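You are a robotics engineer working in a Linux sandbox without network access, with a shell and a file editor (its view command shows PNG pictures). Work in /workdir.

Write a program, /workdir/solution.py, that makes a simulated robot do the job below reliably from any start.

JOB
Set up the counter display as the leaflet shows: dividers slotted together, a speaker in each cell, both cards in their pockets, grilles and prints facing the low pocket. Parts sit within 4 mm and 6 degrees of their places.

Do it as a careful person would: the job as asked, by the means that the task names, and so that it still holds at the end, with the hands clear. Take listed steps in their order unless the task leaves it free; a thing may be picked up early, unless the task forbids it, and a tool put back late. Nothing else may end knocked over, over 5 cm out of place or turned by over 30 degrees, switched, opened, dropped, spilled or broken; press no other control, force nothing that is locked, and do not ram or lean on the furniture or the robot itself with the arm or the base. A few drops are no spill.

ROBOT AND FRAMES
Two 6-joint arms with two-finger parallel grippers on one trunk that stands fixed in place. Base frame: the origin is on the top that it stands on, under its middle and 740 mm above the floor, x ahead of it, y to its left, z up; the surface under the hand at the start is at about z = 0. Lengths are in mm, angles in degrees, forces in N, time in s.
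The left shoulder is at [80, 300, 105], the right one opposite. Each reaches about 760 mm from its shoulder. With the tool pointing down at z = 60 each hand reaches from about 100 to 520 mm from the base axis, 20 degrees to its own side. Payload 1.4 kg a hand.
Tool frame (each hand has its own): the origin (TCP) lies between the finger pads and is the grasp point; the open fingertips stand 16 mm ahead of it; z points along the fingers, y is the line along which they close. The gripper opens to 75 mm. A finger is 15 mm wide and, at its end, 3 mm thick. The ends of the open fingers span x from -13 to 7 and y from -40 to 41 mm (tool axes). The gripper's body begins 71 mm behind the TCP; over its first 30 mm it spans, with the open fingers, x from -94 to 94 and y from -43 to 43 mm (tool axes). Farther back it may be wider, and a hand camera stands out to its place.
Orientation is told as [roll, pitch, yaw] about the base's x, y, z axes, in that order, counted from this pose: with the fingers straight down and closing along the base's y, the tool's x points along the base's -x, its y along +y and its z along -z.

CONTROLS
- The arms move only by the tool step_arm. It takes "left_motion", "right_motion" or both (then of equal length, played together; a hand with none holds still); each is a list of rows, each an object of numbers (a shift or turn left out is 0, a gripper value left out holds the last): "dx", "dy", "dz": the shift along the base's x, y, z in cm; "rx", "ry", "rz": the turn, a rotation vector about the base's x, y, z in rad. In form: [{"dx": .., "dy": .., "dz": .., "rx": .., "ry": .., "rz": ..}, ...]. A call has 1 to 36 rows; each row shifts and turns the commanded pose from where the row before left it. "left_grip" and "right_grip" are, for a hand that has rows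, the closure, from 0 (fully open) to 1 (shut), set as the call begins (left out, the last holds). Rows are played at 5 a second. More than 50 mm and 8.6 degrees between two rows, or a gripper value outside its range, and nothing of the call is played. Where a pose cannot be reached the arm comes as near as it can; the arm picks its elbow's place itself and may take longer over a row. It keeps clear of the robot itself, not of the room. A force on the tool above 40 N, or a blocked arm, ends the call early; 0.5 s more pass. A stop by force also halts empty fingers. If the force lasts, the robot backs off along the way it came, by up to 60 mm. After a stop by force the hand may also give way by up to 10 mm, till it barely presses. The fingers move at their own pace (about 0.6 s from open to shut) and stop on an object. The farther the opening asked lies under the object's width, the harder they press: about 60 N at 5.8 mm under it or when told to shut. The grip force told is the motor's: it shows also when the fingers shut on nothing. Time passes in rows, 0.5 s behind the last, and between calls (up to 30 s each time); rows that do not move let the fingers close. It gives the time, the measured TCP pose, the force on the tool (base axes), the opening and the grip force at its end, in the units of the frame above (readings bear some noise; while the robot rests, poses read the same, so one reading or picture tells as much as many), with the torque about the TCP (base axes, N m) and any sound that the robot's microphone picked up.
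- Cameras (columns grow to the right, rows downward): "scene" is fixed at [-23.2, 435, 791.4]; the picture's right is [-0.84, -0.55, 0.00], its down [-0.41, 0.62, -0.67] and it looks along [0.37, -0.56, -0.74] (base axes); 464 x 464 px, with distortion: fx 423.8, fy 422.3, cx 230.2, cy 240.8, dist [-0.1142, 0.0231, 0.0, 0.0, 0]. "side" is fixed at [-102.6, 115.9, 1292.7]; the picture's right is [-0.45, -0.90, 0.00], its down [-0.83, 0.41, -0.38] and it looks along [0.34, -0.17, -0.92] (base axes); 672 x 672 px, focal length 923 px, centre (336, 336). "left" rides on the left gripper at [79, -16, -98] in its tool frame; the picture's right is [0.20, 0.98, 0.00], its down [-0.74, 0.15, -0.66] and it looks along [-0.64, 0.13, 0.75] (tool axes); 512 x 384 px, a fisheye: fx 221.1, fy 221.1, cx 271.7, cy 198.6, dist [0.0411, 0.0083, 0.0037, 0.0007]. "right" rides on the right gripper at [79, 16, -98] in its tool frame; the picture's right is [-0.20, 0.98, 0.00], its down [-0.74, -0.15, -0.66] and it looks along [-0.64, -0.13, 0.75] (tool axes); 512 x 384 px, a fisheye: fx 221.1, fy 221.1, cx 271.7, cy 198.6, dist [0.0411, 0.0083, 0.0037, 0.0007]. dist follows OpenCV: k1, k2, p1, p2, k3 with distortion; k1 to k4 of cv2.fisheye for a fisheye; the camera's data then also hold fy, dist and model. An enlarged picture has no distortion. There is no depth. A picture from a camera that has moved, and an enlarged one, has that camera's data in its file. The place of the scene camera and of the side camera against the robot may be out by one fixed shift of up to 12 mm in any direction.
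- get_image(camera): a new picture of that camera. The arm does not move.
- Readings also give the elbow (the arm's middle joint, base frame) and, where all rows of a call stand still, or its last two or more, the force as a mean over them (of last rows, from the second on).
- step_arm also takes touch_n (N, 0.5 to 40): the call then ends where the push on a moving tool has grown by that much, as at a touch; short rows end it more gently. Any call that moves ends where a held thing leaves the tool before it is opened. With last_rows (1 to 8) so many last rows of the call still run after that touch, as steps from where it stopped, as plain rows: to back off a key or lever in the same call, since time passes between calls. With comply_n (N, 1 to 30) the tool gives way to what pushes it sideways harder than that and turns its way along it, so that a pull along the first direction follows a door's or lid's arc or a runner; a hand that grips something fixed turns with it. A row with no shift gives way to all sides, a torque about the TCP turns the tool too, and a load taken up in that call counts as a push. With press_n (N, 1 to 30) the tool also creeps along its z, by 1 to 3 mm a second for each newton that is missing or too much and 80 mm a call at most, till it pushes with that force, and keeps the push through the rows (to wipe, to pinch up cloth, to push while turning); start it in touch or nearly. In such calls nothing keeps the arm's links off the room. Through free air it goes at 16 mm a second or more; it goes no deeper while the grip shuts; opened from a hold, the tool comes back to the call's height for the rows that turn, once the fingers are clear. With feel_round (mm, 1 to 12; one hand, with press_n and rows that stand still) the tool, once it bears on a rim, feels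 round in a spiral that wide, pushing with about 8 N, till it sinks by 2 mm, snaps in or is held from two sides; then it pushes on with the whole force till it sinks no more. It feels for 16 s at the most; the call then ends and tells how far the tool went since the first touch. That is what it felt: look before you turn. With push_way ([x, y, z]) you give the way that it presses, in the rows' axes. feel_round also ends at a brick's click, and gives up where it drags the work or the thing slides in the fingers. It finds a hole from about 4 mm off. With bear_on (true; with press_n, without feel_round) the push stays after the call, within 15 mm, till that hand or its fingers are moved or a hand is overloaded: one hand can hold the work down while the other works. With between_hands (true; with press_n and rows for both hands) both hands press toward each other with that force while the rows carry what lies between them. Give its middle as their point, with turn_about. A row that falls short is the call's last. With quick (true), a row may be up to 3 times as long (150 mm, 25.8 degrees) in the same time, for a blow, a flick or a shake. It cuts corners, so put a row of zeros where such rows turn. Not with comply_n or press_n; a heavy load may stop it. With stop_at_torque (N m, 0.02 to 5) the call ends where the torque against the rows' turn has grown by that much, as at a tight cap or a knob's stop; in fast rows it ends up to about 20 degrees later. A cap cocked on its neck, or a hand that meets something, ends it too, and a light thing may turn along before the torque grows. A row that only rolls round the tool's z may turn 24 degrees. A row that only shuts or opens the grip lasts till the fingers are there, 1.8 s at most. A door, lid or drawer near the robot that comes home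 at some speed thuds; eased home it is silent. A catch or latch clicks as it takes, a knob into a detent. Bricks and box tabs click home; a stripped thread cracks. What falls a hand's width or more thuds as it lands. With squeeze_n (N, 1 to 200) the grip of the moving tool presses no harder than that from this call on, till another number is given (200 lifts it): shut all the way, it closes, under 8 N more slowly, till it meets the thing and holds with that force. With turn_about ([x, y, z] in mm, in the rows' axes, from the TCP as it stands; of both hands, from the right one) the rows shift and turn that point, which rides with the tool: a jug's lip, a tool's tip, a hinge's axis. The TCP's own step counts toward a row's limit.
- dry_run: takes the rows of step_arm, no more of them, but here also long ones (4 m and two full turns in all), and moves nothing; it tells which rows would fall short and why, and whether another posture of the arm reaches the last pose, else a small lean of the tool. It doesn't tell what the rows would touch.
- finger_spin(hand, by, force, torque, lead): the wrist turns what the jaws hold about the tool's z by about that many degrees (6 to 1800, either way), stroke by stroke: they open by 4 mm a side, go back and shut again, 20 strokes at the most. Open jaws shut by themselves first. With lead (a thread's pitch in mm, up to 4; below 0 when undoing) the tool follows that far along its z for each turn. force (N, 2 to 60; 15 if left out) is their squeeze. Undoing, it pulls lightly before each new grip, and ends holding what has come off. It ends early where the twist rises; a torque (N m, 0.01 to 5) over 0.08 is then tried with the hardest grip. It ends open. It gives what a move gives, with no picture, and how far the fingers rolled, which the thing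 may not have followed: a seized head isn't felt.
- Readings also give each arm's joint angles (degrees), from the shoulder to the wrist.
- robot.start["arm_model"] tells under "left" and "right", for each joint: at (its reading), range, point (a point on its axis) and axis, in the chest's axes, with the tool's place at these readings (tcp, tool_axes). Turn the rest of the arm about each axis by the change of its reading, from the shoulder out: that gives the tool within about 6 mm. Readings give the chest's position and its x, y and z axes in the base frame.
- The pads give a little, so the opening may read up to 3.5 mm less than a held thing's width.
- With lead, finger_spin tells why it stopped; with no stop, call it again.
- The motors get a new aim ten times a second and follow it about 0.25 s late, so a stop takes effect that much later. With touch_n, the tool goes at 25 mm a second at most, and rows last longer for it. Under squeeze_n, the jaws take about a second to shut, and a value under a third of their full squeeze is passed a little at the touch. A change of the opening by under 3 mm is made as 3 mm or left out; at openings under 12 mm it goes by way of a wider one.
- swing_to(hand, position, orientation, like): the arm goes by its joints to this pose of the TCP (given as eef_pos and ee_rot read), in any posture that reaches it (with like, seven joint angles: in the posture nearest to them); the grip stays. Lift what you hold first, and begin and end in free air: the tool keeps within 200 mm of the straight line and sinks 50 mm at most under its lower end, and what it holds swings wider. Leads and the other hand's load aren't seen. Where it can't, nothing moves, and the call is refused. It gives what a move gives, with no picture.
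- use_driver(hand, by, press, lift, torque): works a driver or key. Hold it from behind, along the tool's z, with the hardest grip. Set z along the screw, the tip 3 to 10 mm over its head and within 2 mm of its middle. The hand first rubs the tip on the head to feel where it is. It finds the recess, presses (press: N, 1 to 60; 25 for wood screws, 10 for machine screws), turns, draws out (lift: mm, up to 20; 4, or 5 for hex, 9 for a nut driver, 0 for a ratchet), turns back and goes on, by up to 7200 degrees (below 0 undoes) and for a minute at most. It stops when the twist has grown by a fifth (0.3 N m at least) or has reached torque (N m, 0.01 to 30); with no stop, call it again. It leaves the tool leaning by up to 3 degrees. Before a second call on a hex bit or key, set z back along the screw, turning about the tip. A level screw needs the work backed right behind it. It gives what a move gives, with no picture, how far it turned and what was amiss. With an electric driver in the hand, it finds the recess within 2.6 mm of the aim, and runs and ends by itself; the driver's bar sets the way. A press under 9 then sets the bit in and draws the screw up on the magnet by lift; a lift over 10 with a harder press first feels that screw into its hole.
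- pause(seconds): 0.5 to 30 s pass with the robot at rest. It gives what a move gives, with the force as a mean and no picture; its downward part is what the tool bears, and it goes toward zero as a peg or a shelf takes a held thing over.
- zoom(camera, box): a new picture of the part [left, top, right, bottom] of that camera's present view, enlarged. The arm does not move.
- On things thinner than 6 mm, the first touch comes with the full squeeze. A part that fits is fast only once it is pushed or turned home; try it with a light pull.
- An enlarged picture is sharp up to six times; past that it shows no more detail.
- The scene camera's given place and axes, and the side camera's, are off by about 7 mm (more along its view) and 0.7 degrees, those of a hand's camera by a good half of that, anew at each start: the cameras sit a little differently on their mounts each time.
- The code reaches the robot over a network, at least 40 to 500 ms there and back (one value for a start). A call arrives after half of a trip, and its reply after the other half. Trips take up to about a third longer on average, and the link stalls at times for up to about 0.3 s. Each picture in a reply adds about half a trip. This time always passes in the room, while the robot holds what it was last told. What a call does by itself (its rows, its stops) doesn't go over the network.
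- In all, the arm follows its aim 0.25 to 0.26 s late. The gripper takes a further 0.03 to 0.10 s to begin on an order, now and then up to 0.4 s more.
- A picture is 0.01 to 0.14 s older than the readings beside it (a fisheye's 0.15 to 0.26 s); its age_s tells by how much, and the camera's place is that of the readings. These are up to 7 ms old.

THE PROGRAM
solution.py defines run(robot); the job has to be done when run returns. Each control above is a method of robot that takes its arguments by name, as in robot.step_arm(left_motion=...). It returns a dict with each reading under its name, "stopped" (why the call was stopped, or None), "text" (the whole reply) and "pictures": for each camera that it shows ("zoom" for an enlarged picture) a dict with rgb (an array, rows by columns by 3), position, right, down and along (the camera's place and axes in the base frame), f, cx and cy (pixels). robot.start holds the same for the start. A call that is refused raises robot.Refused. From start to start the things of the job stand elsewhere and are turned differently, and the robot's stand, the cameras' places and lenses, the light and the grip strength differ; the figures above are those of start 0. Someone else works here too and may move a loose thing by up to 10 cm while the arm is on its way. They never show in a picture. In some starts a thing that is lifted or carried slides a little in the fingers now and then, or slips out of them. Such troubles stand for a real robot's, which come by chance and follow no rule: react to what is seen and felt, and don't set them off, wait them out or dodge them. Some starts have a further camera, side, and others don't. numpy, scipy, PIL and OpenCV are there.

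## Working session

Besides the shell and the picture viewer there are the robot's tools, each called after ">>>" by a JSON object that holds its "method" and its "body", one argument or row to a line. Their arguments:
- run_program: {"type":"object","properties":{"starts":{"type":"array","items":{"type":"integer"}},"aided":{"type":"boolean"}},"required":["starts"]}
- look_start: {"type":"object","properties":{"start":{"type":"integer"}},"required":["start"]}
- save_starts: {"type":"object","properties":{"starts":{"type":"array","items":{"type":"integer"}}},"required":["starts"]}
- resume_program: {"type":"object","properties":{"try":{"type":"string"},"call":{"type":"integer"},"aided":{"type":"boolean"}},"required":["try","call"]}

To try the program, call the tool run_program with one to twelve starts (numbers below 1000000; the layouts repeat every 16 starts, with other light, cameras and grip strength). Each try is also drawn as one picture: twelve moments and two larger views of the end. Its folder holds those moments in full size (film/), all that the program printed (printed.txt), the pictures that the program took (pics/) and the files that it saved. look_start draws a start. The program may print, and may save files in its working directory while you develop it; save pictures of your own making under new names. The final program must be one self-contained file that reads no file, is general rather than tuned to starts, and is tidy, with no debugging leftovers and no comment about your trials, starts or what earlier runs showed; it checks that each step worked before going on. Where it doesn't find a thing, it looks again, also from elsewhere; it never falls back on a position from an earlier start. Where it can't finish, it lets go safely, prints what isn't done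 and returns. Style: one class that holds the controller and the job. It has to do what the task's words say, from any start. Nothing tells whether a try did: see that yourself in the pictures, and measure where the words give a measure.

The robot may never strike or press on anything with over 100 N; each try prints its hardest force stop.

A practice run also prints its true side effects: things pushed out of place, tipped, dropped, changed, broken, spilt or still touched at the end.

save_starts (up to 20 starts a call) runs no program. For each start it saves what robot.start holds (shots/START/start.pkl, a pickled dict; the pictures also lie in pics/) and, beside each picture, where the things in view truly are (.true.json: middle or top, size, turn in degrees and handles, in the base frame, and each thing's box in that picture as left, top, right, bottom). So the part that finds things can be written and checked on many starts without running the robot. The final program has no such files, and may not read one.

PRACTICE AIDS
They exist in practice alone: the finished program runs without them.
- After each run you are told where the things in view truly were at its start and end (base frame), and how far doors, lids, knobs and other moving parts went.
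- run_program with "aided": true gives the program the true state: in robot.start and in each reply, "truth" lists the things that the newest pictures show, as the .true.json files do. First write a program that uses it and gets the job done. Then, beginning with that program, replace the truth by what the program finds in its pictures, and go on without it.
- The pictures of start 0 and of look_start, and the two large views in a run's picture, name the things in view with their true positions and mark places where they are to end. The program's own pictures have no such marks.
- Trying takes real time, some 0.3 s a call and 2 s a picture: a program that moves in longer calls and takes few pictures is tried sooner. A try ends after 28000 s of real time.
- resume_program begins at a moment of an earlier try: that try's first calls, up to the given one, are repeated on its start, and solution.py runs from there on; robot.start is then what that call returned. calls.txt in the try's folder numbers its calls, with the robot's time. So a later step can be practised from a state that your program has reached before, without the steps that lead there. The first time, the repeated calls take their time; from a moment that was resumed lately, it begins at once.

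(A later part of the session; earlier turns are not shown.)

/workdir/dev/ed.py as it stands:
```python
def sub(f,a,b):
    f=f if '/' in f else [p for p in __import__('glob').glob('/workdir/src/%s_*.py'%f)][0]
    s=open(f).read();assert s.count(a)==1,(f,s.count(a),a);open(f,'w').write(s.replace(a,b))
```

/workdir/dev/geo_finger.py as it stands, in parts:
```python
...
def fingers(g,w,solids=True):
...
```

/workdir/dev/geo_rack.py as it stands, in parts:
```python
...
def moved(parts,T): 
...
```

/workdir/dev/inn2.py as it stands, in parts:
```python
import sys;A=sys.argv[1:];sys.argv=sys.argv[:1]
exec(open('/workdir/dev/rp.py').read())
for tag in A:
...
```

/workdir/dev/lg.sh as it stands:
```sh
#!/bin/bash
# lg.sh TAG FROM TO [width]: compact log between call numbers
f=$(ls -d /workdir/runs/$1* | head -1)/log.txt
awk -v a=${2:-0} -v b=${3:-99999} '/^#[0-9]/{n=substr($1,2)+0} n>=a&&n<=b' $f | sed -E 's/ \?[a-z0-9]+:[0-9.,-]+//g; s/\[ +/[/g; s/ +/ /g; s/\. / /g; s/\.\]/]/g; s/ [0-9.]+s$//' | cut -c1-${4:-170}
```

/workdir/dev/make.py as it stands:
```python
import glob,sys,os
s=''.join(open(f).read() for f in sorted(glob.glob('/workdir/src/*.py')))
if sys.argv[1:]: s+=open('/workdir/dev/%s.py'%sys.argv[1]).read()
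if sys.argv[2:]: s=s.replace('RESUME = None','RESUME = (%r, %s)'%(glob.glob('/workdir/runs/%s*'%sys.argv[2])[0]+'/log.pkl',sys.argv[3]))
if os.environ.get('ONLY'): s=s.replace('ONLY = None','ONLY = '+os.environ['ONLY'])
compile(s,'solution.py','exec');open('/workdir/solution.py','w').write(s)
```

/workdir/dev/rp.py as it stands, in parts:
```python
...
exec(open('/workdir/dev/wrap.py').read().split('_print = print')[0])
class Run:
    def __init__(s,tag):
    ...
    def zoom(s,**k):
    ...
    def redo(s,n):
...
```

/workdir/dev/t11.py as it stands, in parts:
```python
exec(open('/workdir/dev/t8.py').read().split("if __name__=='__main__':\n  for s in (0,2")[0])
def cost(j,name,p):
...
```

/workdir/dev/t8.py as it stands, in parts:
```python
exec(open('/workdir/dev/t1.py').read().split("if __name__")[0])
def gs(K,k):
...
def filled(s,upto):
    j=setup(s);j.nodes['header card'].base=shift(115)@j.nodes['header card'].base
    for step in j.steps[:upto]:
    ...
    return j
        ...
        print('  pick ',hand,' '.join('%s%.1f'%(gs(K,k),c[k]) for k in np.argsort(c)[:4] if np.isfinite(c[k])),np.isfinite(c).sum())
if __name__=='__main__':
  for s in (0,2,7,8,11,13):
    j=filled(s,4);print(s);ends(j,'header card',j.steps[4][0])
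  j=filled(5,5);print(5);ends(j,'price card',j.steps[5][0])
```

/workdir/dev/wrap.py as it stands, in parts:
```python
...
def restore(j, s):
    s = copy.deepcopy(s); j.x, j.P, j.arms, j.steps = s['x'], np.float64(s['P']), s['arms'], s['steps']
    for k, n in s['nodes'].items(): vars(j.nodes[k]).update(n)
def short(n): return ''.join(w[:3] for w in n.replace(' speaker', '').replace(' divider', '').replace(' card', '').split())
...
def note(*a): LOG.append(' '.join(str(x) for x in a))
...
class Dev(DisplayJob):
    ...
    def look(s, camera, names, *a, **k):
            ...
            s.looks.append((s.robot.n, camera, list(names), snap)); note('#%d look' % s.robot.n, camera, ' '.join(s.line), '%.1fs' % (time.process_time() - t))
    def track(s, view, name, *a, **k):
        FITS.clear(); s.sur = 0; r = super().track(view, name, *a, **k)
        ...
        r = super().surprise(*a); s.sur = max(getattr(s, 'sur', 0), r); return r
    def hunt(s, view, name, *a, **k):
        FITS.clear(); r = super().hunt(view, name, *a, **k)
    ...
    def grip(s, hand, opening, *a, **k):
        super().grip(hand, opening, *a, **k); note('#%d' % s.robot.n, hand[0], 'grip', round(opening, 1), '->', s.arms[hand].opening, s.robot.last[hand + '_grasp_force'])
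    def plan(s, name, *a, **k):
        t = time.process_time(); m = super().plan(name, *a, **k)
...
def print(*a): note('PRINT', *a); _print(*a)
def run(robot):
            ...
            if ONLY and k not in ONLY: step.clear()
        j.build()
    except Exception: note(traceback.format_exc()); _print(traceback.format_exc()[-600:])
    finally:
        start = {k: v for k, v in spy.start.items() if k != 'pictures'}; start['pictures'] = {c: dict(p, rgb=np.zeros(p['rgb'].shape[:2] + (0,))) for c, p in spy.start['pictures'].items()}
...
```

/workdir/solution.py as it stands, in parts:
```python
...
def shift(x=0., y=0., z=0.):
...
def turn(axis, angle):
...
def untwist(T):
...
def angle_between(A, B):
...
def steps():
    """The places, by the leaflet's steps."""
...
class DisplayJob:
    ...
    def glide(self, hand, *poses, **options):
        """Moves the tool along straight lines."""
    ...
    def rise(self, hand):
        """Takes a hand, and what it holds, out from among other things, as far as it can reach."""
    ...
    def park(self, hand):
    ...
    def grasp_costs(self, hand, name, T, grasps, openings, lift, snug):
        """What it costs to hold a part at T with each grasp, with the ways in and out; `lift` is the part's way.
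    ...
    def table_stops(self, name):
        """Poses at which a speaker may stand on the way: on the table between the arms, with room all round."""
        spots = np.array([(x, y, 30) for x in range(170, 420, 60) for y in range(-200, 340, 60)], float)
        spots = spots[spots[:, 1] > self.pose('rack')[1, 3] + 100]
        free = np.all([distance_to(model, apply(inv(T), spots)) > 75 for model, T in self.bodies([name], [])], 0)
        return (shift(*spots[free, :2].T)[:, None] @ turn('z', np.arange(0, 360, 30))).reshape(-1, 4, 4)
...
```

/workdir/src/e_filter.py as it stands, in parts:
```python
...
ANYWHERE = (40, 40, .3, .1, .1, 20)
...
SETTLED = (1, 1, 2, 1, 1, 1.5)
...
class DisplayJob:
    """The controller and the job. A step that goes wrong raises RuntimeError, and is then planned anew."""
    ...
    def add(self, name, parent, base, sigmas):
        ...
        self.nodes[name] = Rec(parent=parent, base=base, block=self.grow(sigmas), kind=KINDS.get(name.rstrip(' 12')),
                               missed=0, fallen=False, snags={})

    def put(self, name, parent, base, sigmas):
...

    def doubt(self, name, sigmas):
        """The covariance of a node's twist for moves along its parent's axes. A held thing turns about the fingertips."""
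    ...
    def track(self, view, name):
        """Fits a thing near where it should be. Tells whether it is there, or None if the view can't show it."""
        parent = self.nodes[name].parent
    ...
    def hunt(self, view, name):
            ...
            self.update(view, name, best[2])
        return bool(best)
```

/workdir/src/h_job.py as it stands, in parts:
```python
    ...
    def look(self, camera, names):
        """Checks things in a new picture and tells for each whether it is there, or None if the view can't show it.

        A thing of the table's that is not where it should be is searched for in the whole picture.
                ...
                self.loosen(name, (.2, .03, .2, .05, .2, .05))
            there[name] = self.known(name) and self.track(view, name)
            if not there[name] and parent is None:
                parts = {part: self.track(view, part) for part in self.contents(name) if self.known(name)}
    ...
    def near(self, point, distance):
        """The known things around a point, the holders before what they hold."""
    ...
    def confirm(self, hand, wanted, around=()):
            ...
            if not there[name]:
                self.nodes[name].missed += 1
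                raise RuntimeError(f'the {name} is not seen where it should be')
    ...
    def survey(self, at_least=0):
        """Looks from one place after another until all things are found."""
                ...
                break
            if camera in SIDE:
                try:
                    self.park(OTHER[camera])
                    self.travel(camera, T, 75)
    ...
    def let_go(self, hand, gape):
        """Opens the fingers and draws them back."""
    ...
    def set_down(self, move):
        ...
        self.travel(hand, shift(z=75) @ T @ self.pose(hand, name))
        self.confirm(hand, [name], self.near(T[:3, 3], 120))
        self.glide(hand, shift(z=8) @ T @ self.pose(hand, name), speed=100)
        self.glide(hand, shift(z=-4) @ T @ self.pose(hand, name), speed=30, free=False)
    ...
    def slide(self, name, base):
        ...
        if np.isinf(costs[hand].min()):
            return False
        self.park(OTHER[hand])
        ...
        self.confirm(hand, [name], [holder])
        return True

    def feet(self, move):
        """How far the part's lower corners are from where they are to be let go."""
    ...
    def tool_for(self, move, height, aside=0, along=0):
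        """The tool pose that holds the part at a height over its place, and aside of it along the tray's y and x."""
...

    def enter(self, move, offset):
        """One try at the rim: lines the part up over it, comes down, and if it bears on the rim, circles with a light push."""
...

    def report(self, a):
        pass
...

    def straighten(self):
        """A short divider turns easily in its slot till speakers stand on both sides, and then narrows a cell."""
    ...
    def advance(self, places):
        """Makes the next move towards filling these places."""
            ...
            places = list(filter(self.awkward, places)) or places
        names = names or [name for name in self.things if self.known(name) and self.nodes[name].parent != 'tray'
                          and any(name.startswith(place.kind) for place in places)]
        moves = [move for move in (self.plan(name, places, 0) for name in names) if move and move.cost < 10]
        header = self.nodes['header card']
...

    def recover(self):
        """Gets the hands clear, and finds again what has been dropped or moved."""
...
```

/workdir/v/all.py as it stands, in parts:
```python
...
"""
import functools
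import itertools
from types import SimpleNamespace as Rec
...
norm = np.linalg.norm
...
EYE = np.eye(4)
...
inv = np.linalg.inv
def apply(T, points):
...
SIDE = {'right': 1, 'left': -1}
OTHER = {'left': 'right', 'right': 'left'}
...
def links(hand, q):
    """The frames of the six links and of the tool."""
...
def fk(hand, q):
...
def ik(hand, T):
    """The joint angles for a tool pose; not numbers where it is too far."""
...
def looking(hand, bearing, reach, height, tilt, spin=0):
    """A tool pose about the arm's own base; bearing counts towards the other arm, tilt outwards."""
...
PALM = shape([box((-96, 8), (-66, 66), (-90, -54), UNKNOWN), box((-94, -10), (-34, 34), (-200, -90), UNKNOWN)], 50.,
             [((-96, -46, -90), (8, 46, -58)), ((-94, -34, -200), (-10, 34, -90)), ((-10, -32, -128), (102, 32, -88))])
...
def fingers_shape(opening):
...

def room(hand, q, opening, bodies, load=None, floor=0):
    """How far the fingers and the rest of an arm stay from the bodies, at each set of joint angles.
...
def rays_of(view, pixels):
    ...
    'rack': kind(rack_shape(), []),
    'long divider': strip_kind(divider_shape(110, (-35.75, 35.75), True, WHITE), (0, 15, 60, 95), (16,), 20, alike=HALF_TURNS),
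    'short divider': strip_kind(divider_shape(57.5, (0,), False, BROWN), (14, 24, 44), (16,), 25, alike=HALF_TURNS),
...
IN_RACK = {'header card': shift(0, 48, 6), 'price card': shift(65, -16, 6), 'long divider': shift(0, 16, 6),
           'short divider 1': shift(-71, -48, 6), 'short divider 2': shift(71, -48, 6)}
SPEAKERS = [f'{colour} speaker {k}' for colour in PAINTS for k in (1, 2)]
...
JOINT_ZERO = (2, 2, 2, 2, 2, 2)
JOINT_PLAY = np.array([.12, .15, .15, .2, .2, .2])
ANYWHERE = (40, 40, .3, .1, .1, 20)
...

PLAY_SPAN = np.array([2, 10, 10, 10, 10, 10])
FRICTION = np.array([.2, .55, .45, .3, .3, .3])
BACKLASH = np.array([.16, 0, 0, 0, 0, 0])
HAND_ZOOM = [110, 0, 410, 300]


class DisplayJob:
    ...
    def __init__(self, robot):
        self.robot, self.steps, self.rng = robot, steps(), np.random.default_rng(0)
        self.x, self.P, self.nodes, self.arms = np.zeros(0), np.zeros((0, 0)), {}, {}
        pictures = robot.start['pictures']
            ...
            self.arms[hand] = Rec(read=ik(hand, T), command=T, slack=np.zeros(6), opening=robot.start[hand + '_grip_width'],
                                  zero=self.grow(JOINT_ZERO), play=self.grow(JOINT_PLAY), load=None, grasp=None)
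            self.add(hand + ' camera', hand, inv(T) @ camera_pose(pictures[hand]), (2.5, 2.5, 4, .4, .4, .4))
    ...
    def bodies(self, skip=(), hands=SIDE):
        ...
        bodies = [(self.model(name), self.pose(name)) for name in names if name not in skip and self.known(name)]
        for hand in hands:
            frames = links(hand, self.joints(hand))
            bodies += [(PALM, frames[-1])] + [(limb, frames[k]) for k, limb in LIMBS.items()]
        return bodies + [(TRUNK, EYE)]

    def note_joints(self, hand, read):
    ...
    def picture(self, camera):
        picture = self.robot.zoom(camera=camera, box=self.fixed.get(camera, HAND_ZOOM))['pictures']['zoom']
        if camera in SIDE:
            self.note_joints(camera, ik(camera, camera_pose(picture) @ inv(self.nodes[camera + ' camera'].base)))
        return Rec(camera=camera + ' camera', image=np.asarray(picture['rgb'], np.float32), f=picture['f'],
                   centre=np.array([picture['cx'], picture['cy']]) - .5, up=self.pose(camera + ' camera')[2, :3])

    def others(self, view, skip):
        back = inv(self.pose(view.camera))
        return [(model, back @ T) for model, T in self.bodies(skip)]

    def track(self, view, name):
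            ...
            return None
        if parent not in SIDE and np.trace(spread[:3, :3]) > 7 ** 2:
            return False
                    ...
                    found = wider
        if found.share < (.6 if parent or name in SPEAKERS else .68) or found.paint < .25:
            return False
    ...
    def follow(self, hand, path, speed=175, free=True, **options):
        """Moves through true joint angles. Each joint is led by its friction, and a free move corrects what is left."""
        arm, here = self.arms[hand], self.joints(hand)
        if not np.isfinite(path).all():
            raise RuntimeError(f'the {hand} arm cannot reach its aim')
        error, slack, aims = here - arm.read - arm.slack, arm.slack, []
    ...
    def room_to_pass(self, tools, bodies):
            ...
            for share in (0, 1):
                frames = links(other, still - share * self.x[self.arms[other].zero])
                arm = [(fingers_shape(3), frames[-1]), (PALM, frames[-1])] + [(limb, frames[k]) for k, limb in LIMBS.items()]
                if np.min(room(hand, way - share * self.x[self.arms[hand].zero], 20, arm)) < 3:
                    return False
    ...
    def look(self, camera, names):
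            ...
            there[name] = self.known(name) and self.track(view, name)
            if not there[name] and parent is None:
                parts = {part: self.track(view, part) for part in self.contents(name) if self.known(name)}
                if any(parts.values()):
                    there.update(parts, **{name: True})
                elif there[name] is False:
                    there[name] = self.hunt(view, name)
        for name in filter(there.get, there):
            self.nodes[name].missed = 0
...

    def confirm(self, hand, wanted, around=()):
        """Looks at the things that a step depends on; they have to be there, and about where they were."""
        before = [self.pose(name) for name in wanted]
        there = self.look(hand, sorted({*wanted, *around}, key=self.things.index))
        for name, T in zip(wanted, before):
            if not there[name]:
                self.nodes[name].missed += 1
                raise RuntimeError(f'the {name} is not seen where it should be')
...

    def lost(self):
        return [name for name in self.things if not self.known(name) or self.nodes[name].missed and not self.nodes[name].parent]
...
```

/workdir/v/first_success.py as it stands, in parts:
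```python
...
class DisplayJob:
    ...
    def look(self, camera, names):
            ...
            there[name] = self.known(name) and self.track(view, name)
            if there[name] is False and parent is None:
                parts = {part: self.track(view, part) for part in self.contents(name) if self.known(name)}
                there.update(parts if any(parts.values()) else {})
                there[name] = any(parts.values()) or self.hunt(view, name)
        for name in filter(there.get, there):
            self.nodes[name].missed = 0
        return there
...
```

```bash
cd /workdir; export OMP_NUM_THREADS=1; cat > /tmp/e.py <<'EOF'
import sys;sys.path.insert(0,'/workdir/dev')
from ed import sub
sub('e','JOINT_PLAY = np.array([.12, .15, .15, .2, .2, .2])','JOINT_PLAY = np.array([.22, .25, .25, .3, .3, .3])')
sub('e','PLAY_SPAN = np.array([2, 10, 10, 10, 10, 10])','PLAY_SPAN = np.array([7, 25, 25, 25, 25, 25])')
sub('e','> 7 ** 2:','> 9 ** 2:')
sub('e','load=None, grasp=None)','load=None, grasp=None, watching=False)')
sub('e','self.x, self.P, self.nodes, self.arms = np.zeros(0), np.zeros((0, 0)), {}, {}','self.x, self.P, self.nodes, self.arms, self.view = np.zeros(0), np.zeros((0, 0)), {}, {}, None')
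sub('e','''        return Rec(camera=camera + ' camera', image=np.asarray(picture['rgb'], np.float32), f=picture['f'],
                   centre=np.array([picture['cx'], picture['cy']]) - .5, up=self.pose(camera + ' camera')[2, :3])

    def others(self, view, skip):
        back = inv(self.pose(view.camera))
        return [(model, back @ T) for model, T in self.bodies(skip)]
''','''        view = Rec(camera=camera + ' camera', image=np.asarray(picture['rgb'], np.float32), f=picture['f'],
                   centre=np.array([picture['cx'], picture['cy']]) - .5, up=self.pose(camera + ' camera')[2, :3])
        self.view = view if camera in SIDE else self.view
        return view

    def others(self, view, skip):
        back = inv(self.pose(view.camera))
        return [(model, back @ T) for model, T in self.bodies(skip)]

    def insight(self, hand, camera, name):
        """How much the hand's camera would show of a thing from this pose, beyond what the last hand picture did."""
        view, back = Rec(**{**vars(self.view), 'up': camera[2, :3]}), inv(camera)
        T, others = back @ self.pose(name), [(model, back @ B) for model, B in self.bodies([name], [OTHER[hand]])]
        edge = outline(view, self.model(name), T, others)
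        J = slopes(view, edge, T)[edge.strong]
        return np.linalg.slogdet(np.eye(6) + self.relative(view.camera, name)[2] @ J.T @ J)[1] * min(len(J) / 60, 1)
''')
sub('e','''        if found.share < (.6 if parent or name in SPEAKERS else .68) or found.paint < .25:''','''        least = .68 if not parent and name not in SPEAKERS else .45 if parent in SIDE and name in SPEAKERS else .6
        if found.share < least or found.paint < .25:''')
sub('f','''        arm, here = self.arms[hand], self.joints(hand)
        if not np.isfinite''','''        arm, here = self.arms[hand], self.joints(hand)
        arm.watching = False
        if not np.isfinite''')
sub('h','''            if not there[name] and parent is None:
                parts = {part: self.track(view, part) for part in self.contents(name) if self.known(name)}
                if any(parts.values()):
                    there.update(parts, **{name: True})
                elif there[name] is False:
                    there[name] = self.hunt(view, name)
''','''            if there[name] is False and parent is None:
                there[name] = self.hunt(view, name)
            if not there[name] and parent is None and self.known(name):
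                there.update({part: self.track(view, part) for part in self.contents(name)})
                there[name] = any(there[part] for part in self.contents(name)) or there[name]
''')
sub('h','''    def confirm(self, hand, wanted, around=()):
        """Looks at the things that a step depends on; they have to be there, and about where they were."""
        before = [self.pose(name) for name in wanted]
        there = self.look(hand, sorted({*wanted, *around}, key=self.things.index))
        for name, T in zip(wanted, before):
            if not there[name]:
''','''    def seen(self, hand, names):
        """Those of the things that are there, for this hand's camera or for the other's while it watches."""
        cameras = [OTHER[hand]] * self.arms[OTHER[hand]].watching + [hand]
        return {name for camera in cameras for name, there in self.look(camera, sorted(set(names), key=self.things.index)).items() if there}

    def confirm(self, hand, wanted, around=()):
        """Looks at the things that a step depends on; they have to be there, and about where they were."""
        before = [self.pose(name) for name in wanted]
        there = self.seen(hand, [*wanted, *around])
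        for name, T in zip(wanted, before):
            if name not in there:
''')
sub('h','''    def lost(self):''','''    def watch(self, hand, names):
        """Takes an empty hand to where its camera shows the most of these things, if there is such a place."""
        tools = looking(hand, *self.rng.uniform((-40, 130, 130, 0, -105), (110, 420, 320, 90, 105), (8000, 5)).T)
        cameras, q = tools @ self.pose(hand + ' camera', hand), ik(hand, tools)
        target = apply(inv(cameras), apply(self.pose(names[0]), self.nodes[names[0]].kind.balls[:, :3].mean(0)))
        distance = norm(target, axis=1)
        i = np.flatnonzero((target @ HAND_SIGHT > .95 * distance) & (distance > 160) & (tools[:, 0, 3] < 400) & (self.margin(hand, q) > 4))
        i = i[np.minimum(*room(hand, q[i], 75, self.bodies([], [OTHER[hand]]), floor=55)) > 50] if len(i) else i
        i = i[np.argsort(distance[i] * self.rng.uniform(1, 1.6, len(i)))[:24]]
        merits = [np.prod([self.insight(hand, cameras[k], name) for name in names]) for k in i]
        if max(merits, default=0) > 0:
            with contextlib.suppress(RuntimeError):
                self.travel(hand, tools[i[np.argmax(merits)]], 75)
                self.arms[hand].watching = True

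    def lost(self):''')
sub('e','HAND_ZOOM = [110, 0, 410, 300]','HAND_ZOOM = [110, 0, 410, 300]\nHAND_SIGHT = (-.05, -.3, .953)')
sub('a','import functools\n','import contextlib\nimport functools\n')
EOF
python3 /tmp/e.py; cat > dev/t12.py <<'EOF'
exec(open('/workdir/dev/t8.py').read().split("if __name__=='__main__':\n  for s in (0,2")[0])
exec(open('/workdir/dev/rp.py').read().split("\n",2)[2].split("if __name__")[0].replace('class Run','exec(open("/workdir/dev/wrap.py").read().split("_print = print")[0])\nclass Run'))
for tag,n,name in (('018_start3',40,'long divider'),('018_start3',61,'short divider 2'),('018_start4',270,'price card'),('018_start4',250,'header card'),('018_start12',273,'price card'),('018_start12',38,'long divider'),('018_start2',333,'price card')):
    R=Run(tag);j=R.j;n=min(R.snap,key=lambda k:abs(k-n))
    for a in R.snap[n][3]['arms'].values(): a.watching=False
    R.redo(n);hand=j.nodes[name].parent
    if hand not in SIDE: print(tag,n,hand);continue
    o=OTHER[hand];got=[];j.travel=lambda h,T,op:got.append(T);ins=[]
    def spy(h,c,nm,f=j.insight): r=f(h,c,nm);ins.append(r);return r
    j.insight=spy;t=time.time();j.watch(o,[name,'tray']);ins=np.reshape(ins,(-1,2))
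    C=got[0]@j.pose(o+' camera',o);print(tag,n,name,'%.1fs'%(time.time()-t),len(ins),'best',ins[ins.prod(1).argmax()],'median',np.median(ins,0),'cam in tray',(inv(j.pose('tray'))@C)[:3,3].round(),'own',j.pose(hand+' camera','tray')[:3,3].round())
EOF
python3 dev/t12.py
```

```text
Traceback (most recent call last):
  File "/workdir/dev/t12.py", line 11, in <module>
    C=got[0]@j.pose(o+' camera',o);print(tag,n,name,'%.1fs'%(time.time()-t),len(ins),'best',ins[ins.prod(1).argmax()],'median',np.median(ins,0),'cam in tray',(inv(j.pose('tray'))@C)[:3,3].round(),'own',j.pose(hand+' camera','tray')[:3,3].round())
      ~~~^^^
IndexError: list index out of range
```

```bash
cd /workdir; export OMP_NUM_THREADS=1; cat > /tmp/a.py <<'EOF'
import sys;sys.argv=sys.argv[:1]
exec(open('/workdir/dev/rp.py').read())
R=Run('018_start3');R.redo(40);self=j=R.j;hand='left';names=['long divider','tray'];v=j.view
print(v.f,v.centre,v.image.shape,rays_of(v,np.array([[256,200.],[256,256],[256,0],[0,256]])))
tools = looking(hand, *self.rng.uniform((-40, 130, 130, 0, -105), (110, 420, 320, 90, 105), (8000, 5)).T)
cameras, q = tools @ self.pose(hand + ' camera', hand), ik(hand, tools)
target = apply(inv(cameras), apply(self.pose(names[0]), self.nodes[names[0]].kind.balls[:, :3].mean(0)))
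distance = norm(target, axis=1)
a=(target @ HAND_SIGHT > .95 * distance);b=(distance > 160);c=(tools[:, 0, 3] < 400);d=(self.margin(hand, q) > 4)
print(a.sum(),b.sum(),c.sum(),d.sum(),(a&b&c&d).sum());i=np.flatnonzero(a&b&c&d)
r=np.minimum(*room(hand, q[i], 75, self.bodies([], [OTHER[hand]]), floor=55));print(np.sort(r).round()[::-1][:50])
EOF
python3 /tmp/a.py
```

```text
237.5 [283.5 360.2] (512, 512, 3) [[-0.1  -0.56  0.83]
 [-0.11 -0.4   0.91]
 [-0.06 -0.83  0.55]
 [-0.74 -0.27  0.62]]
594 7816 7267 5896 293
[46. 46. 45. 45. 43. 41. 40. 39. 39. 39. 38. 38. 38. 36. 36. 35. 35. 34. 34. 34. 34. 32. 32. 32. 32. 32. 32. 31. 30. 30. 30. 30. 30. 30. 30. 30. 30. 29. 29. 28. 28. 28.
 27. 27. 26. 26. 26. 26. 26. 26.]
```

```bash
cd /workdir; export OMP_NUM_THREADS=1; cat > /tmp/e.py <<'EOF'
import sys;sys.path.insert(0,'/workdir/dev')
from ed import sub
sub('h','''        i = np.flatnonzero((target @ HAND_SIGHT > .95 * distance) & (distance > 160) & (tools[:, 0, 3] < 400) & (self.margin(hand, q) > 4))
        i = i[np.minimum(*room(hand, q[i], 75, self.bodies([], [OTHER[hand]]), floor=55)) > 50] if len(i) else i
''','''        i = np.flatnonzero((target @ WATCH_SIGHT > .975 * distance) & (distance > 160) & (tools[:, 0, 3] < 400) & (self.margin(hand, q) > 4))
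        i = i[np.minimum(*room(hand, q[i], 75, self.bodies([], []), floor=55)) > 25]
        i = i[np.minimum(*room(hand, q[i], 75, arm_bodies(OTHER[hand], self.joints(OTHER[hand])))) > 50]
''')
sub('h','(8000, 5)','(12000, 5)')
sub('e','HAND_SIGHT = (-.05, -.3, .953)','WATCH_ZOOM, WATCH_SIGHT = [160, 45, 380, 265], (0, -.2, .98)')
sub('e',"""        picture = self.robot.zoom(camera=camera, box=self.fixed.get(camera, HAND_ZOOM))['pictures']['zoom']""",
"""        box = self.fixed.get(camera) or (WATCH_ZOOM if self.arms[camera].watching else HAND_ZOOM)
        picture = self.robot.zoom(camera=camera, box=box)['pictures']['zoom']""")
sub('e','''        for hand in hands:
            frames = links(hand, self.joints(hand))
            bodies += [(PALM, frames[-1])] + [(limb, frames[k]) for k, limb in LIMBS.items()]
        return bodies + [(TRUNK, EYE)]
''','''        return bodies + [body for hand in hands for body in arm_bodies(hand, self.joints(hand))] + [(TRUNK, EYE)]
''')
sub('b','''def room(hand, q,''','''def arm_bodies(hand, q):
    """The shapes and poses of an arm, without its fingers."""
    frames = links(hand, q)
    return [(PALM, frames[-1])] + [(limb, frames[k]) for k, limb in LIMBS.items()]


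def room(hand, q,''')
sub('g','''                frames = links(other, still - share * self.x[self.arms[other].zero])
                arm = [(fingers_shape(3), frames[-1]), (PALM, frames[-1])] + [(limb, frames[k]) for k, limb in LIMBS.items()]
''','''                q = still - share * self.x[self.arms[other].zero]
                arm = [(fingers_shape(3), fk(other, q)), *arm_bodies(other, q)]
''')
sub('/workdir/dev/wrap.py',"    for k, n in s['nodes'].items()","    for a in j.arms.values(): vars(a).setdefault('watching', False)\n    for k, n in s['nodes'].items()")
sub('/workdir/dev/t12.py',"    C=got[0]","    if not got: print(tag,n,'none');continue\n    C=got[0]")
EOF
python3 /tmp/e.py; python3 dev/t12.py
```

```text
018_start3 40 long divider 0.3s 15 best [8.93 7.52] median [5.33 6.28] cam in tray [  96. -234.  290.] own [ 83. -12. 143.]
018_start3 61 short divider 2 0.1s 4 best [4.59 8.37] median [3.98 6.11] cam in tray [ 203. -161.  279.] own [-23.  83. 148.]
018_start4 270 price card 1.2s 24 best [5.96 5.1 ] median [4.98 2.94] cam in tray [-102. -286.  219.] own [ 75. -94. 154.]
018_start4 250 header card 1.1s 24 best [8.99 9.6 ] median [5.99 6.96] cam in tray [ -71. -187.  109.] own [107.  47. 231.]
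018_start12 274 price card 1.1s 24 best [0.45 3.83] median [0.09 2.88] cam in tray [-443. -186.  259.] own [ 24. -97. 176.]
018_start12 37 long divider 0.6s 24 best [5.99 6.4 ] median [3.41 3.9 ] cam in tray [-334. -169.  170.] own [ 58. -17. 178.]
018_start2 332 price card 0.7s 24 best [4.4  4.07] median [0.   5.89] cam in tray [-22. 286. 284.] own [ 46. -94. 152.]
```

```bash
cd /workdir; export OMP_NUM_THREADS=1; cat > /tmp/e.py <<'EOF'
import sys;sys.path.insert(0,'/workdir/dev')
from ed import sub
sub('e','''        """Fits a thing near where it should be. Tells whether it is there, or None if the view can't show it."""''',
'''        """Fits a thing near where it should be. Gives the share of its edges found, 0 if it isn't there, or None if out of sight."""''')
s=open('/workdir/src/e_filter.py').read();a=s.index('    def track');b=s.index('    def hunt')
s=s[:a]+s[a:b].replace('return False','return 0').replace('return True','return found.share')+s[b:]
s=s.replace('        return bool(best)','        return best[2].share if best else 0')
open('/workdir/src/e_filter.py','w').write(s)
sub('e','''    def doubt(self,''','''    def lose(self, name):
        self.put(name, None, None, ANYWHERE)
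        self.nodes[name].fallen = True

    def doubt(self,''')
sub('h','''        """Checks things in a new picture and tells for each whether it is there, or None if the view can't show it.
''','''        """Checks things in a new picture, and gives for those that are there the share of their edges found.
''')
sub('h','''            there[name] = self.known(name) and self.track(view, name)
            if there[name] is False and parent is None:''','''            there[name] = self.track(view, name) if self.known(name) else 0
            if there[name] == 0 and parent is None:''')
sub('h','''                there[name] = any(there[part] for part in self.contents(name)) or there[name]
        for name in filter(there.get, there):
            self.nodes[name].missed = 0
        return there
''','''                there[name] = max((there[part] or 0 for part in self.contents(name)), default=0)
        there = {name: share for name, share in there.items() if share}
        for name in there:
            self.nodes[name].missed = False
        return there
''')
sub('h','''        """Those of the things that are there, for this hand's camera or for the other's while it watches."""
        cameras = [OTHER[hand]] * self.arms[OTHER[hand]].watching + [hand]
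        return {name for camera in cameras for name, there in self.look(camera, sorted(set(names), key=self.things.index)).items() if there}
''','''        """Looks with this hand's camera, and with the other's too while it watches."""
        names = sorted(set(names), key=self.things.index)
        watched = self.look(OTHER[hand], names) if self.arms[OTHER[hand]].watching else {}
        return watched | {name: max(share, watched.get(name, 0)) for name, share in self.look(hand, names).items()}
''')
sub('h','.missed += 1','.missed = True')
sub('e','missed=0','missed=False')
sub('h','''            if camera in SIDE:
                try:
                    self.park''','''            for name in self.lost() * (count > 8):
                self.nodes[name].fallen = True
            if camera in SIDE:
                try:
                    self.park''')
sub('h','''        self.confirm(hand, [name], self.near(T[:3, 3], 120))
''','''        self.seen(hand, [name, *self.near(T[:3, 3], 120)])
''')
s=open('/workdir/src/h_job.py').read();a=s.index('    def enter(');b=s.index('    def report(')
s=s[:a]+'''    def wiggle(self, move, height, offset):
        """Circles with a light push, so that an edge that bears on a rim slips in."""
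        turns = np.linspace(0, 1, 33)
        spiral = complex(*offset) + np.r_[(1.5 + 3.5 * turns) * np.exp(8j * np.pi * turns), 0]
        self.glide(move.hand, *self.tool_for(move, height, spiral.imag, spiral.real), speed=40, free=False)

    def enter(self, move, offset):
        """One try at the rim: lines the part up over it and comes down. Tells whether the part got past the rim."""
        hand, place, (x, y) = move.hand, move.place, offset
        hover = place.depth + (7 if place.guide and place.depth > 10 else 4)
        for _ in range(3):
            self.glide(hand, self.tool_for(move, hover, y, x), speed=40)
            self.confirm(hand, [move.name, 'tray'])
            self.report(self.feet(move))
            if np.abs(self.feet(move)[:, :2] - offset).max() < (1.3 if move.name in SPEAKERS else .8):
                break
        self.glide(hand, self.tool_for(move, place.depth + 1, y + place.guide, x),
                   self.tool_for(move, place.depth - 6, y + 1.3 * place.guide, x), speed=20, free=False)
        self.report(self.feet(move))
        if self.feet(move)[:, 2].max() > place.depth - 3:
            self.wiggle(move, place.depth - 5, offset)
            self.report(self.feet(move))
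        self.confirm(hand, [move.name, 'tray'])
        self.report(self.feet(move))
        return self.feet(move)[:, 2].max() < place.depth - 2

    def seat(self, move):
        """Pushes the part home, and tells whether it got there."""
        for stuck in (False, True):
            if stuck:
                self.wiggle(move, self.feet(move)[:, 2].mean() - 7, (0, 0))
            self.glide(move.hand, self.tool_for(move, -3), speed=30, free=False)
            self.confirm(move.hand, [move.name, 'tray'])
            self.report(self.feet(move))
            if self.feet(move)[:, 2].max() < 3.5:
                return True
        return False

    def insert(self, move):
        """The hand's own camera sees a flat part edge on, so the other hand watches it go in."""
        hand, name, place = move.hand, move.name, move.place
        self.park(OTHER[hand])
        self.travel(hand, self.tool_for(move, place.entry, place.aside))
        self.confirm(hand, [name, 'tray'], self.contents('tray'))
        self.glide(hand, self.tool_for(move, place.entry - 4, place.aside), self.tool_for(move, place.depth + 10, np.clip(place.aside, -3, 3)), speed=70)
        for attempt, scatter in enumerate((0, 0, .7, 1, 1.5, 2)):
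            if attempt == (name in SPEAKERS):
                self.watch(OTHER[hand], [name, 'tray'])
                self.confirm(hand, [name, 'tray'], self.contents('tray'))
            if self.enter(move, self.rng.normal(0, scatter, 2)) and self.seat(move):
                break
        else:
            raise RuntimeError(f'the {name} does not go in')
        self.put(name, 'tray', place.pose @ move.flip, SETTLED)
        place.part = name
        self.let_go(hand, place.gape)
        self.check(place, hand)
        self.report(untwist(inv(place.pose @ move.flip) @ self.pose(name, 'tray')))

    def sits(self, place):
        base, T, model = self.nodes[place.part].base, self.pose(place.part, 'tray'), self.model(place.part)
        return norm(apply(T - base, (model.lo + model.hi) / 2)) < 4 and angle_between(T, base) < 6

    def check(self, place, hand):
        """Looks whether a part sits in its place, in doubt also from other sides. If not, the place is open again."""
        name, shares = place.part, []
        for side in (None, hand, OTHER[hand]):
            if side:
                self.watch(side, [name, 'tray'])
            shares.append(self.seen(side or hand, ['tray', *self.contents('tray')]).get(name, 0))
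            if shares[-1] > .8 and self.sits(place):
                return
        if not any(shares) or not self.sits(place):
            place.part = None
            if not any(shares):
                self.lose(name)
            raise RuntimeError(f'the {name} does not sit in its place')

    def put_away(self, hand):
        """Sets the hand's load down on a free spot of the table."""
        name = self.arms[hand].load
        stops, grasp = self.table_stops(name), self.pose(hand, name)
        costs = self.grasp_costs(hand, name, stops, grasp, np.full(len(stops), self.arms[hand].opening + 20), shift(z=75), False)
        if not np.isfinite(costs).any():
            raise RuntimeError(f'there is no spot to set the {name} down')
        self.set_down(Rec(hand=hand, name=name, stop=Rec(pose=stops[costs.argmin()])))

'''+s[b:]
a=s.index('    def recover(')
s=s[:a]+'''    def look_again(self, name):
        """Looks from elsewhere for a part that was missed in the rack, the tray or a hand."""
        holder, there = self.nodes[name].parent, {}
        for hand in SIDE:
            if not self.arms[hand].load and name not in there:
                self.watch(hand, [name])
                there = self.look(hand, [holder, name][holder in SIDE:])
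        if name in there:
            return
        if holder in SIDE:
            self.put_away(holder)
        if holder in SIDE or holder in there:
            self.lose(name)
        else:
            self.nodes[holder].missed = True

    def recover(self):
        """Gets the hands clear, and finds again what has been dropped or moved."""
        for hand, arm in self.arms.items():
            if arm.load:
                self.grip(hand, 0)
                if arm.opening < self.nodes[arm.load].kind.widths[arm.grasp] / 3:
                    self.lose(arm.load)
                    arm.load = None
            self.rise(hand)
        for name in self.loose_parts():
            if self.nodes[name].missed and self.nodes[name].parent:
                self.look_again(name)
        self.survey()

    def prepare(self):
        for hand in SIDE:
            with contextlib.suppress(RuntimeError):
                self.glide(hand, shift(-20, 0, 90) @ self.pose(hand) @ turn('y', -20))
        self.survey(5)

    def inspect(self):
        """Looks the whole display over from both sides; the dividers are hidden by now."""
        for hand in SIDE:
            self.park(OTHER[hand])
            self.watch(hand, ['tray'])
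            self.look(hand, ['tray', *self.contents('tray')])
        for place in itertools.chain(*self.steps[2:]):
            if not self.sits(place):
                self.check(place, 'right')

    def build(self):
        """Goes through the leaflet's steps until the display stands, or too much has gone wrong."""
        troubles, troubled = 0, False
        for _ in range(MOST_MOVES):
            try:
                if troubled:
                    troubled = False
                    self.recover()
                places = next(filter(None, ([place for place in step if not place.part] for step in self.steps)), None)
                if not places:
                    return self.inspect()
                self.advance(places)
            except RuntimeError as trouble:
                print(f'Trouble: {trouble}.')
                troubles, troubled = troubles + 1, True
                if troubles > MOST_TROUBLES:
                    return

    def finish(self):
        """Gets the hands empty and clear, and tells what isn't done."""
        for hand, arm in self.arms.items():
            with contextlib.suppress(RuntimeError):
                self.rise(hand)
                if arm.load:
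                    self.put_away(hand)
        for hand, arm in self.arms.items():
            with contextlib.suppress(RuntimeError):
                if arm.load:
                    self.let_go(hand, 20)
                self.park(hand)
        missing = [place.kind for step in self.steps for place in step if not place.part]
        print('Not in place: ' + ', '.join(missing) + '.' if missing else 'The display is set up.')


def run(robot):
    job = DisplayJob(robot)
    try:
        job.prepare()
        job.build()
    except (robot.Refused, ValueError) as error:
        print(f'Stopped early: {error}')
    job.finish()
'''
open('/workdir/src/h_job.py','w').write(s)
sub('h','''        names = names or [name for name in self.things if self.known(name) and self.nodes[name].parent != 'tray'
                          and any(name.startswith(place.kind) for place in places)]
''','''        names = names or [name for name in self.loose_parts() if any(name.startswith(place.kind) for place in places)]
''')
sub('h','''    def straighten(self):''','''    def loose_parts(self):
        placed = [place.part for step in self.steps for place in step]
        return [name for name in self.things[2:] if self.known(name) and name not in placed]

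    def straighten(self):''')
sub('e','HAND_ZOOM = [','MOST_MOVES, MOST_TROUBLES = 90, 15\nHAND_ZOOM = [')
sub('g','''        """Poses at which a speaker may stand on the way: on the table between the arms, with room all round."""''','''        """Poses at which a part may be set down: on the table between the arms, with room all round."""''')
sub('g','> 75 for model, T','> self.model(name).hi[0] + 42 for model, T')
sub('/workdir/dev/wrap.py',"        j.build()\n","        j.build()\n        j.finish()\n")
sub('/workdir/dev/wrap.py',"    def plan(s,","""    def watch(s, hand, names):
        super().watch(hand, names); note('   watch', hand, s.arms[hand].watching)
    def plan(s,""")
EOF
python3 /tmp/e.py; python3 dev/make.py wrap; python3 -m pyflakes solution.py 2>&1 | head
```

```text
python3.13: No module named pyflakes
```

>>> {"method": "run_program", "body": {
  "starts": [3]
}}

```text
start 3: the program ran to its end; ended at 684 s after 501 calls; force stops 0; side effects: none; picture: runs/019_start3/film.png
truly, at the start (base frame, mm): blue display tray middle [228.0, 28.0, 21.0], turned 173.0 degrees; long divider middle [365.0, -156.0, 21.0], turned -180.0 degrees; short divider middle [436.0, -92.0, 21.0], turned -180.0 degrees; short divider middle [294.0, -92.0, 21.0], turned -180.0 degrees; small red speaker middle [433.0, 109.0, 34.0], turned -165.0 degrees; small red speaker middle [264.0, 205.0, 34.0], turned -105.0 degrees; small yellow speaker middle [300.0, 303.0, 34.0], turned 4.0 degrees; small yellow speaker middle [408.0, 280.0, 34.0], turned 5.0 degrees; small blue speaker middle [162.0, 220.0, 34.0], turned -126.0 degrees; small blue speaker middle [443.0, 427.0, 34.0], turned 82.0 degrees; header card middle [365.0, -188.0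, 74.0], turned -180.0 degrees; price card middle [300.0, -124.0, 24.0], turned -180.0 degrees; circuit board middle [375.0, -295.0, 22.0], turned -93.0 degrees; white battery clip middle [305.0, -335.0, 7.0], turned -90.0 degrees; red wireless module middle [305.0, -268.0, 5.0], turned -90.0 degrees; battery pack middle [245.0, -300.0, 8.0], turned -86.0 degrees
truly, at the end (base frame, mm): blue display tray middle [226.0, 24.0, 21.0], turned 172.0 degrees; long divider middle [226.0, 24.0, 19.0], turned 172.0 degrees; short divider middle [191.0, 29.0, 19.0], turned -98.0 degrees; short divider middle [262.0, 19.0, 19.0], turned -99.0 degrees; small red speaker middle [294.0, -16.0, 38.0], turned 172.0 degrees; small red speaker middle [302.0, 45.0, 38.0], turned 172.0 degrees; small yellow speaker middle [222.0, -5.0, 38.0], turned 172.0 degrees; small yellow speaker middle [233.0, 54.0, 38.0], turned 171.0 degrees; small blue speaker middle [415.0, 209.0, 34.0], turned 177.0 degrees; small blue speaker middle [150.0, 5.0, 38.0], turned 172.0 degrees; header card middle [257.0, -188.0, 74.0], turned 180.0 degrees; price card middle [300.0, -124.0, 24.0], turned -180.0 degrees; white battery clip middle [305.0, -335.0, 7.0], turned -90.0 degrees; battery pack middle [245.0, -300.0, 8.0], turned -86.0 degrees; long grey shell middle [290.0, -500.0, 28.0], turned -90.0 degrees; red wireless module middle [305.0, -268.0, 5.0], turned -90.0 degrees
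Trouble: the blue speaker 1 is not seen where it should be.
Trouble: the blue speaker 1 is not seen where it should be.
Trouble: the blue speaker 1 is not seen where it should be.
Trouble: the blue speaker 1 is not seen where it should be.
Trouble: the blue speaker 1 is not seen where it should be.
Trouble: the blue speaker 1 is not seen where it should be.
Trouble: the blue speaker 1 is not seen where it should be.
Trouble: the blue speaker 1 is not seen where it should be.
Trouble: the blue speaker 1 is not seen where it should be.
Trouble: the blue speaker 1 is not seen where it should be.
Trouble: the blue speaker 1 is not seen where it should be.
Trouble: the blue speaker 1 is not seen where it should be.
Trouble: the blue speaker 1 is not seen where it should be.
Trouble: the blue speaker 1 is not seen where it should be.
Trouble: the blue speaker 1 is not seen where it should be.
Trouble: the blue speaker 1 is not seen where it should be.
Not in place: blue speaker, header card, price card.
```

```bash
cd /workdir; python3 dev/ev.py 019 | cut -c1-400; dev/lg.sh 019 36 52 130; grep -n "PRINT" runs/019_start3/log.txt | head -3; grep -n "plan blue speaker 1" runs/019_start3/log.txt | head
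```

```text
019_start3 placed 8 end: calls 501 clock 683.6 real 674 | 259:Trouble: blue 1 is not seen . | 275:Trouble: blue 1 is not seen . | 291:Trouble: blue 1 is not seen . | 307:Trouble: blue 1 is not seen . | 325:Trouble: blue 1 is not seen . | 341:Trouble: blue 1 is not seen . | 357:Trouble: blue 1 is not seen . | 371:Trouble: blue 1 is not seen . | 385:Trouble: blue 1 is not seen . | 403:Trouble: blue 
#36 r to [287 35 93] miss [-0.8 -0.2 -1.4] 0.4 F [0 -1 1] 
#37 look right tra:99.9/429 lon:99.9/153
#38 r to [287 35 69] miss [-1.2 0.2 -1.1] 0.3 F [-2 -5 -1] 
#39 l to [148 151 216] miss [1.1 -2.1 1.9] 0.8 F [2 0 2] 
 watch left True
#40 look left tra:54.9,91.9/810(14) lon:99.9/324
#41 look right tra:100.9/402 lon:99.9/146
#42 r to [289 34 66] miss [1.2 0.5 2.4] 0.3 F [1 1 1] 
#43 look left tra:94.9,94.9/835 lon:99.9/323
#44 look right tra:100.9/400 lon:99.9/147
 feet x -0.9 y -0.9 -0.8 z 32.2..32.9
#45 r to [287 32 63] miss [-0.1 -1.1 -1.1] 0.1 F [-1 -1 0] 
#46 look left tra:93.9,93.9/824 lon:99.9/322
#47 look right tra:100.9/401 lon:99.9/144
 feet x 0.1 y 1.1 1.2 z 28.8..29.1
#48 r to [288 33 65] miss [0.3 -0 1.5] 0.1 F [-2 -4 -1] 
#49 look left tra:92.9,92.9/829 lon:99.9/324
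#50 look right tra:99.9/401 lon:99.9/145
 feet x -0.1 y -0.2 -0.0 z 31.4..31.5
#51 r to [288 32 53] miss [0.1 -0.4 -0.6] 0.0 F [0 0 1] contact
 feet x 0.2 y 0.1 0.4 z 19.4..19.5
#52 look left tra:94.9,94.9/820 lon:99.9/236
371:PRINT Trouble: the blue speaker 1 is not seen where it should be.
396:PRINT Trouble: the blue speaker 1 is not seen where it should be.
421:PRINT Trouble: the blue speaker 1 is not seen where it should be.
155:plan blue speaker 1 ('4.8', 'right', 247, 'direct') 0.3s
191:plan blue speaker 1 ('4.7', 'right', 247, 'direct') 0.3s
256:plan blue speaker 1 ('5.5', 'right', 247, 'direct') 0.2s
311:plan blue speaker 1 ('6.9', 'right', 247, 'direct') 0.2s
341:plan blue speaker 1 ('8.0', 'right', 247, 'direct') 0.3s
352:plan blue speaker 1 ('5.2', 'right', 256, 'direct') 0.2s
379:plan blue speaker 1 ('2.0', 'right', 256, 'direct') 0.2s
404:plan blue speaker 1 ('2.1', 'right', 256, 'direct') 0.2s
429:plan blue speaker 1 ('2.1', 'right', 256, 'direct') 0.2s
454:plan blue speaker 1 ('2.1', 'right', 256, 'direct') 0.2s
```

```bash
cd /workdir; export OMP_NUM_THREADS=1; dev/lg.sh 019 243 276 150; rm -f v/a.png; python3 dev/rp.py 019 3 450 $(grep -E "^#[0-9]+ look" runs/019_start3/log.txt | awk '{n=substr($1,2)+0} n>=250&&n<=262{print n}' | head -6)
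```

```text
#243 r to [167 216 52] miss [0.4 0.4 0.1] 0.6 F [4 4 -0] 
#244 r grip 0 -> 65.5 53.9
#245 r to [167 214 124] miss [1 -1.6 -2.7] 0.5 F [-1 -1 -2] 
#246 look right blu1:97.9,97.9/66
#246 STAGE
plan blue speaker 1 ('5.2', 'right', 256, 'direct')
#247 r to [158 53 135] miss [-1.7 -3.9 -4.2] 1.8 F [3 3 -0] 
#248 look right tra:73.9,74.9/77 red2:99.9/72 yel1:98.6/98 yel2:89.7,91.7/54 blu1:100.9/109 blu2:93.9,93.9/123
#249 r to [158 55 90] miss [-1.6 -2.9 -2.9] 1.2 F [-0 -0 1] 
#250 r to [159 56 87] miss [0.1 1.1 1.1] 0.6 F [0 -1 1] 
#251 look right tra:96.9,96.9/99 blu1:25.7,100.9/57(316)
 feet x 1.3 y -0.5 -0.2 z 25.1..27.3
#252 r to [159 52 91] miss [-0.7 -1.3 -0.1] 0.2 F [2 2 -1] 
#253 look right tra:96.9,96.9/106 blu1:98.9/57
 feet x 0.5 y 2.1 2.0 z 29.4..29.9
#254 r to [160 52 89] miss [-1.4 -1.4 -1.8] 0.4 F [0 -1 2] 
#255 look right tra:97.9/108 blu1:98.8/56
 feet x 0.2 y 1.5 1.4 z 28.2..28.6
#256 r to [160 54 81] miss [0.6 0 -0.5] 0.2 F [0 0 1] contact
 feet x -0.4 y -0.1 -0.3 z 19.5..19.6
#257 look right tra:98.9/110 blu1:95.8,97.9/37
 feet x 0.1 y -0.6 -0.6 z 19.7..19.7
#258 r to [161 56 61] miss [1.1 2 2.4] 0.7 F [-1 0 3] contact
#259 look right tra:100.9/67
PRINT Trouble: the blue speaker 1 is not seen where it should be.
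#259 RECOVER
#260 r grip 0 -> 65.5 53.3
#261 r to [162 56 132] miss [0.8 0.2 -2.7] 0.2 F [-1 0 -4] 
#262 l to [134 162 225] miss [1.3 0.6 0.2] 0.4 F [2 0 1] 
 watch left True
#263 look left blu1:93.8,91.8/210
#263 STAGE
plan blue speaker 1 ('2.0', 'right', 256, 'direct')
#264 l to [269 375 241] miss [1.8 -1 1 ] 0.6 F [-1 -2 -3] 
#265 r to [163 58 144] miss [1.6 0.5 0.3] 0.3 F [0 -2 -5] 
#266 look right tra:98.9/62 sho1:87.9,95.9/23 red2:94.8,100.8/62 yel1:95.7,95.6/99 yel2:90.9,90.9/41(12) blu1:99.9/110 blu2:87.9,86.9/85
#267 r to [160 55 95] miss [-0.7 -1.6 -2.2] 0.6 F [1 -0 1] 
#268 r to [158 52 90] miss [-1.7 -1 -1.1] 0.8 F [0 2 1] 
#269 look right tra:96.9,96.9/103 blu1:98.9/56
 feet x 2.7 y 2.1 2.5 z 27.9..28.9
#270 r to [160 53 91] miss [-0.8 -0.3 0.3] 0.2 F [-0 1 1] 
#271 look right tra:96.9,96.9/101 blu1:98.9/58
 feet x 0.8 y 0.1 0.1 z 30.9..30.9
#272 r to [160 54 80] miss [-0.6 0.1 -0.8] 0.2 F [1 0 1] contact
 feet x 0.3 y -0.2 -0.2 z 19.2..19.5
#273 look right tra:99.9/110 blu1:97.9,97.9/33
 feet x 0.4 y -0.8 -0.6 z 19.0..19.2
#274 r to [161 55 60] miss [1.3 1.2 1.6] 0.6 F [-0 0 3] contact
#275 look right tra:100.9/69
PRINT Trouble: the blue speaker 1 is not seen where it should be.
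#275 RECOVER
#276 r grip 0 -> 65.5 53.4
#251 look right tra:96.9,96.9/99 blu1:25.7,100.9/57(316) 0.3s
#253 look right tra:96.9,96.9/106 blu1:98.9/57 0.2s
#255 look right tra:97.9/108 blu1:98.8/56 0.1s
#257 look right tra:98.9/110 blu1:95.8,97.9/37 0.1s
#259 look right tra:100.9/67 0.1s
```

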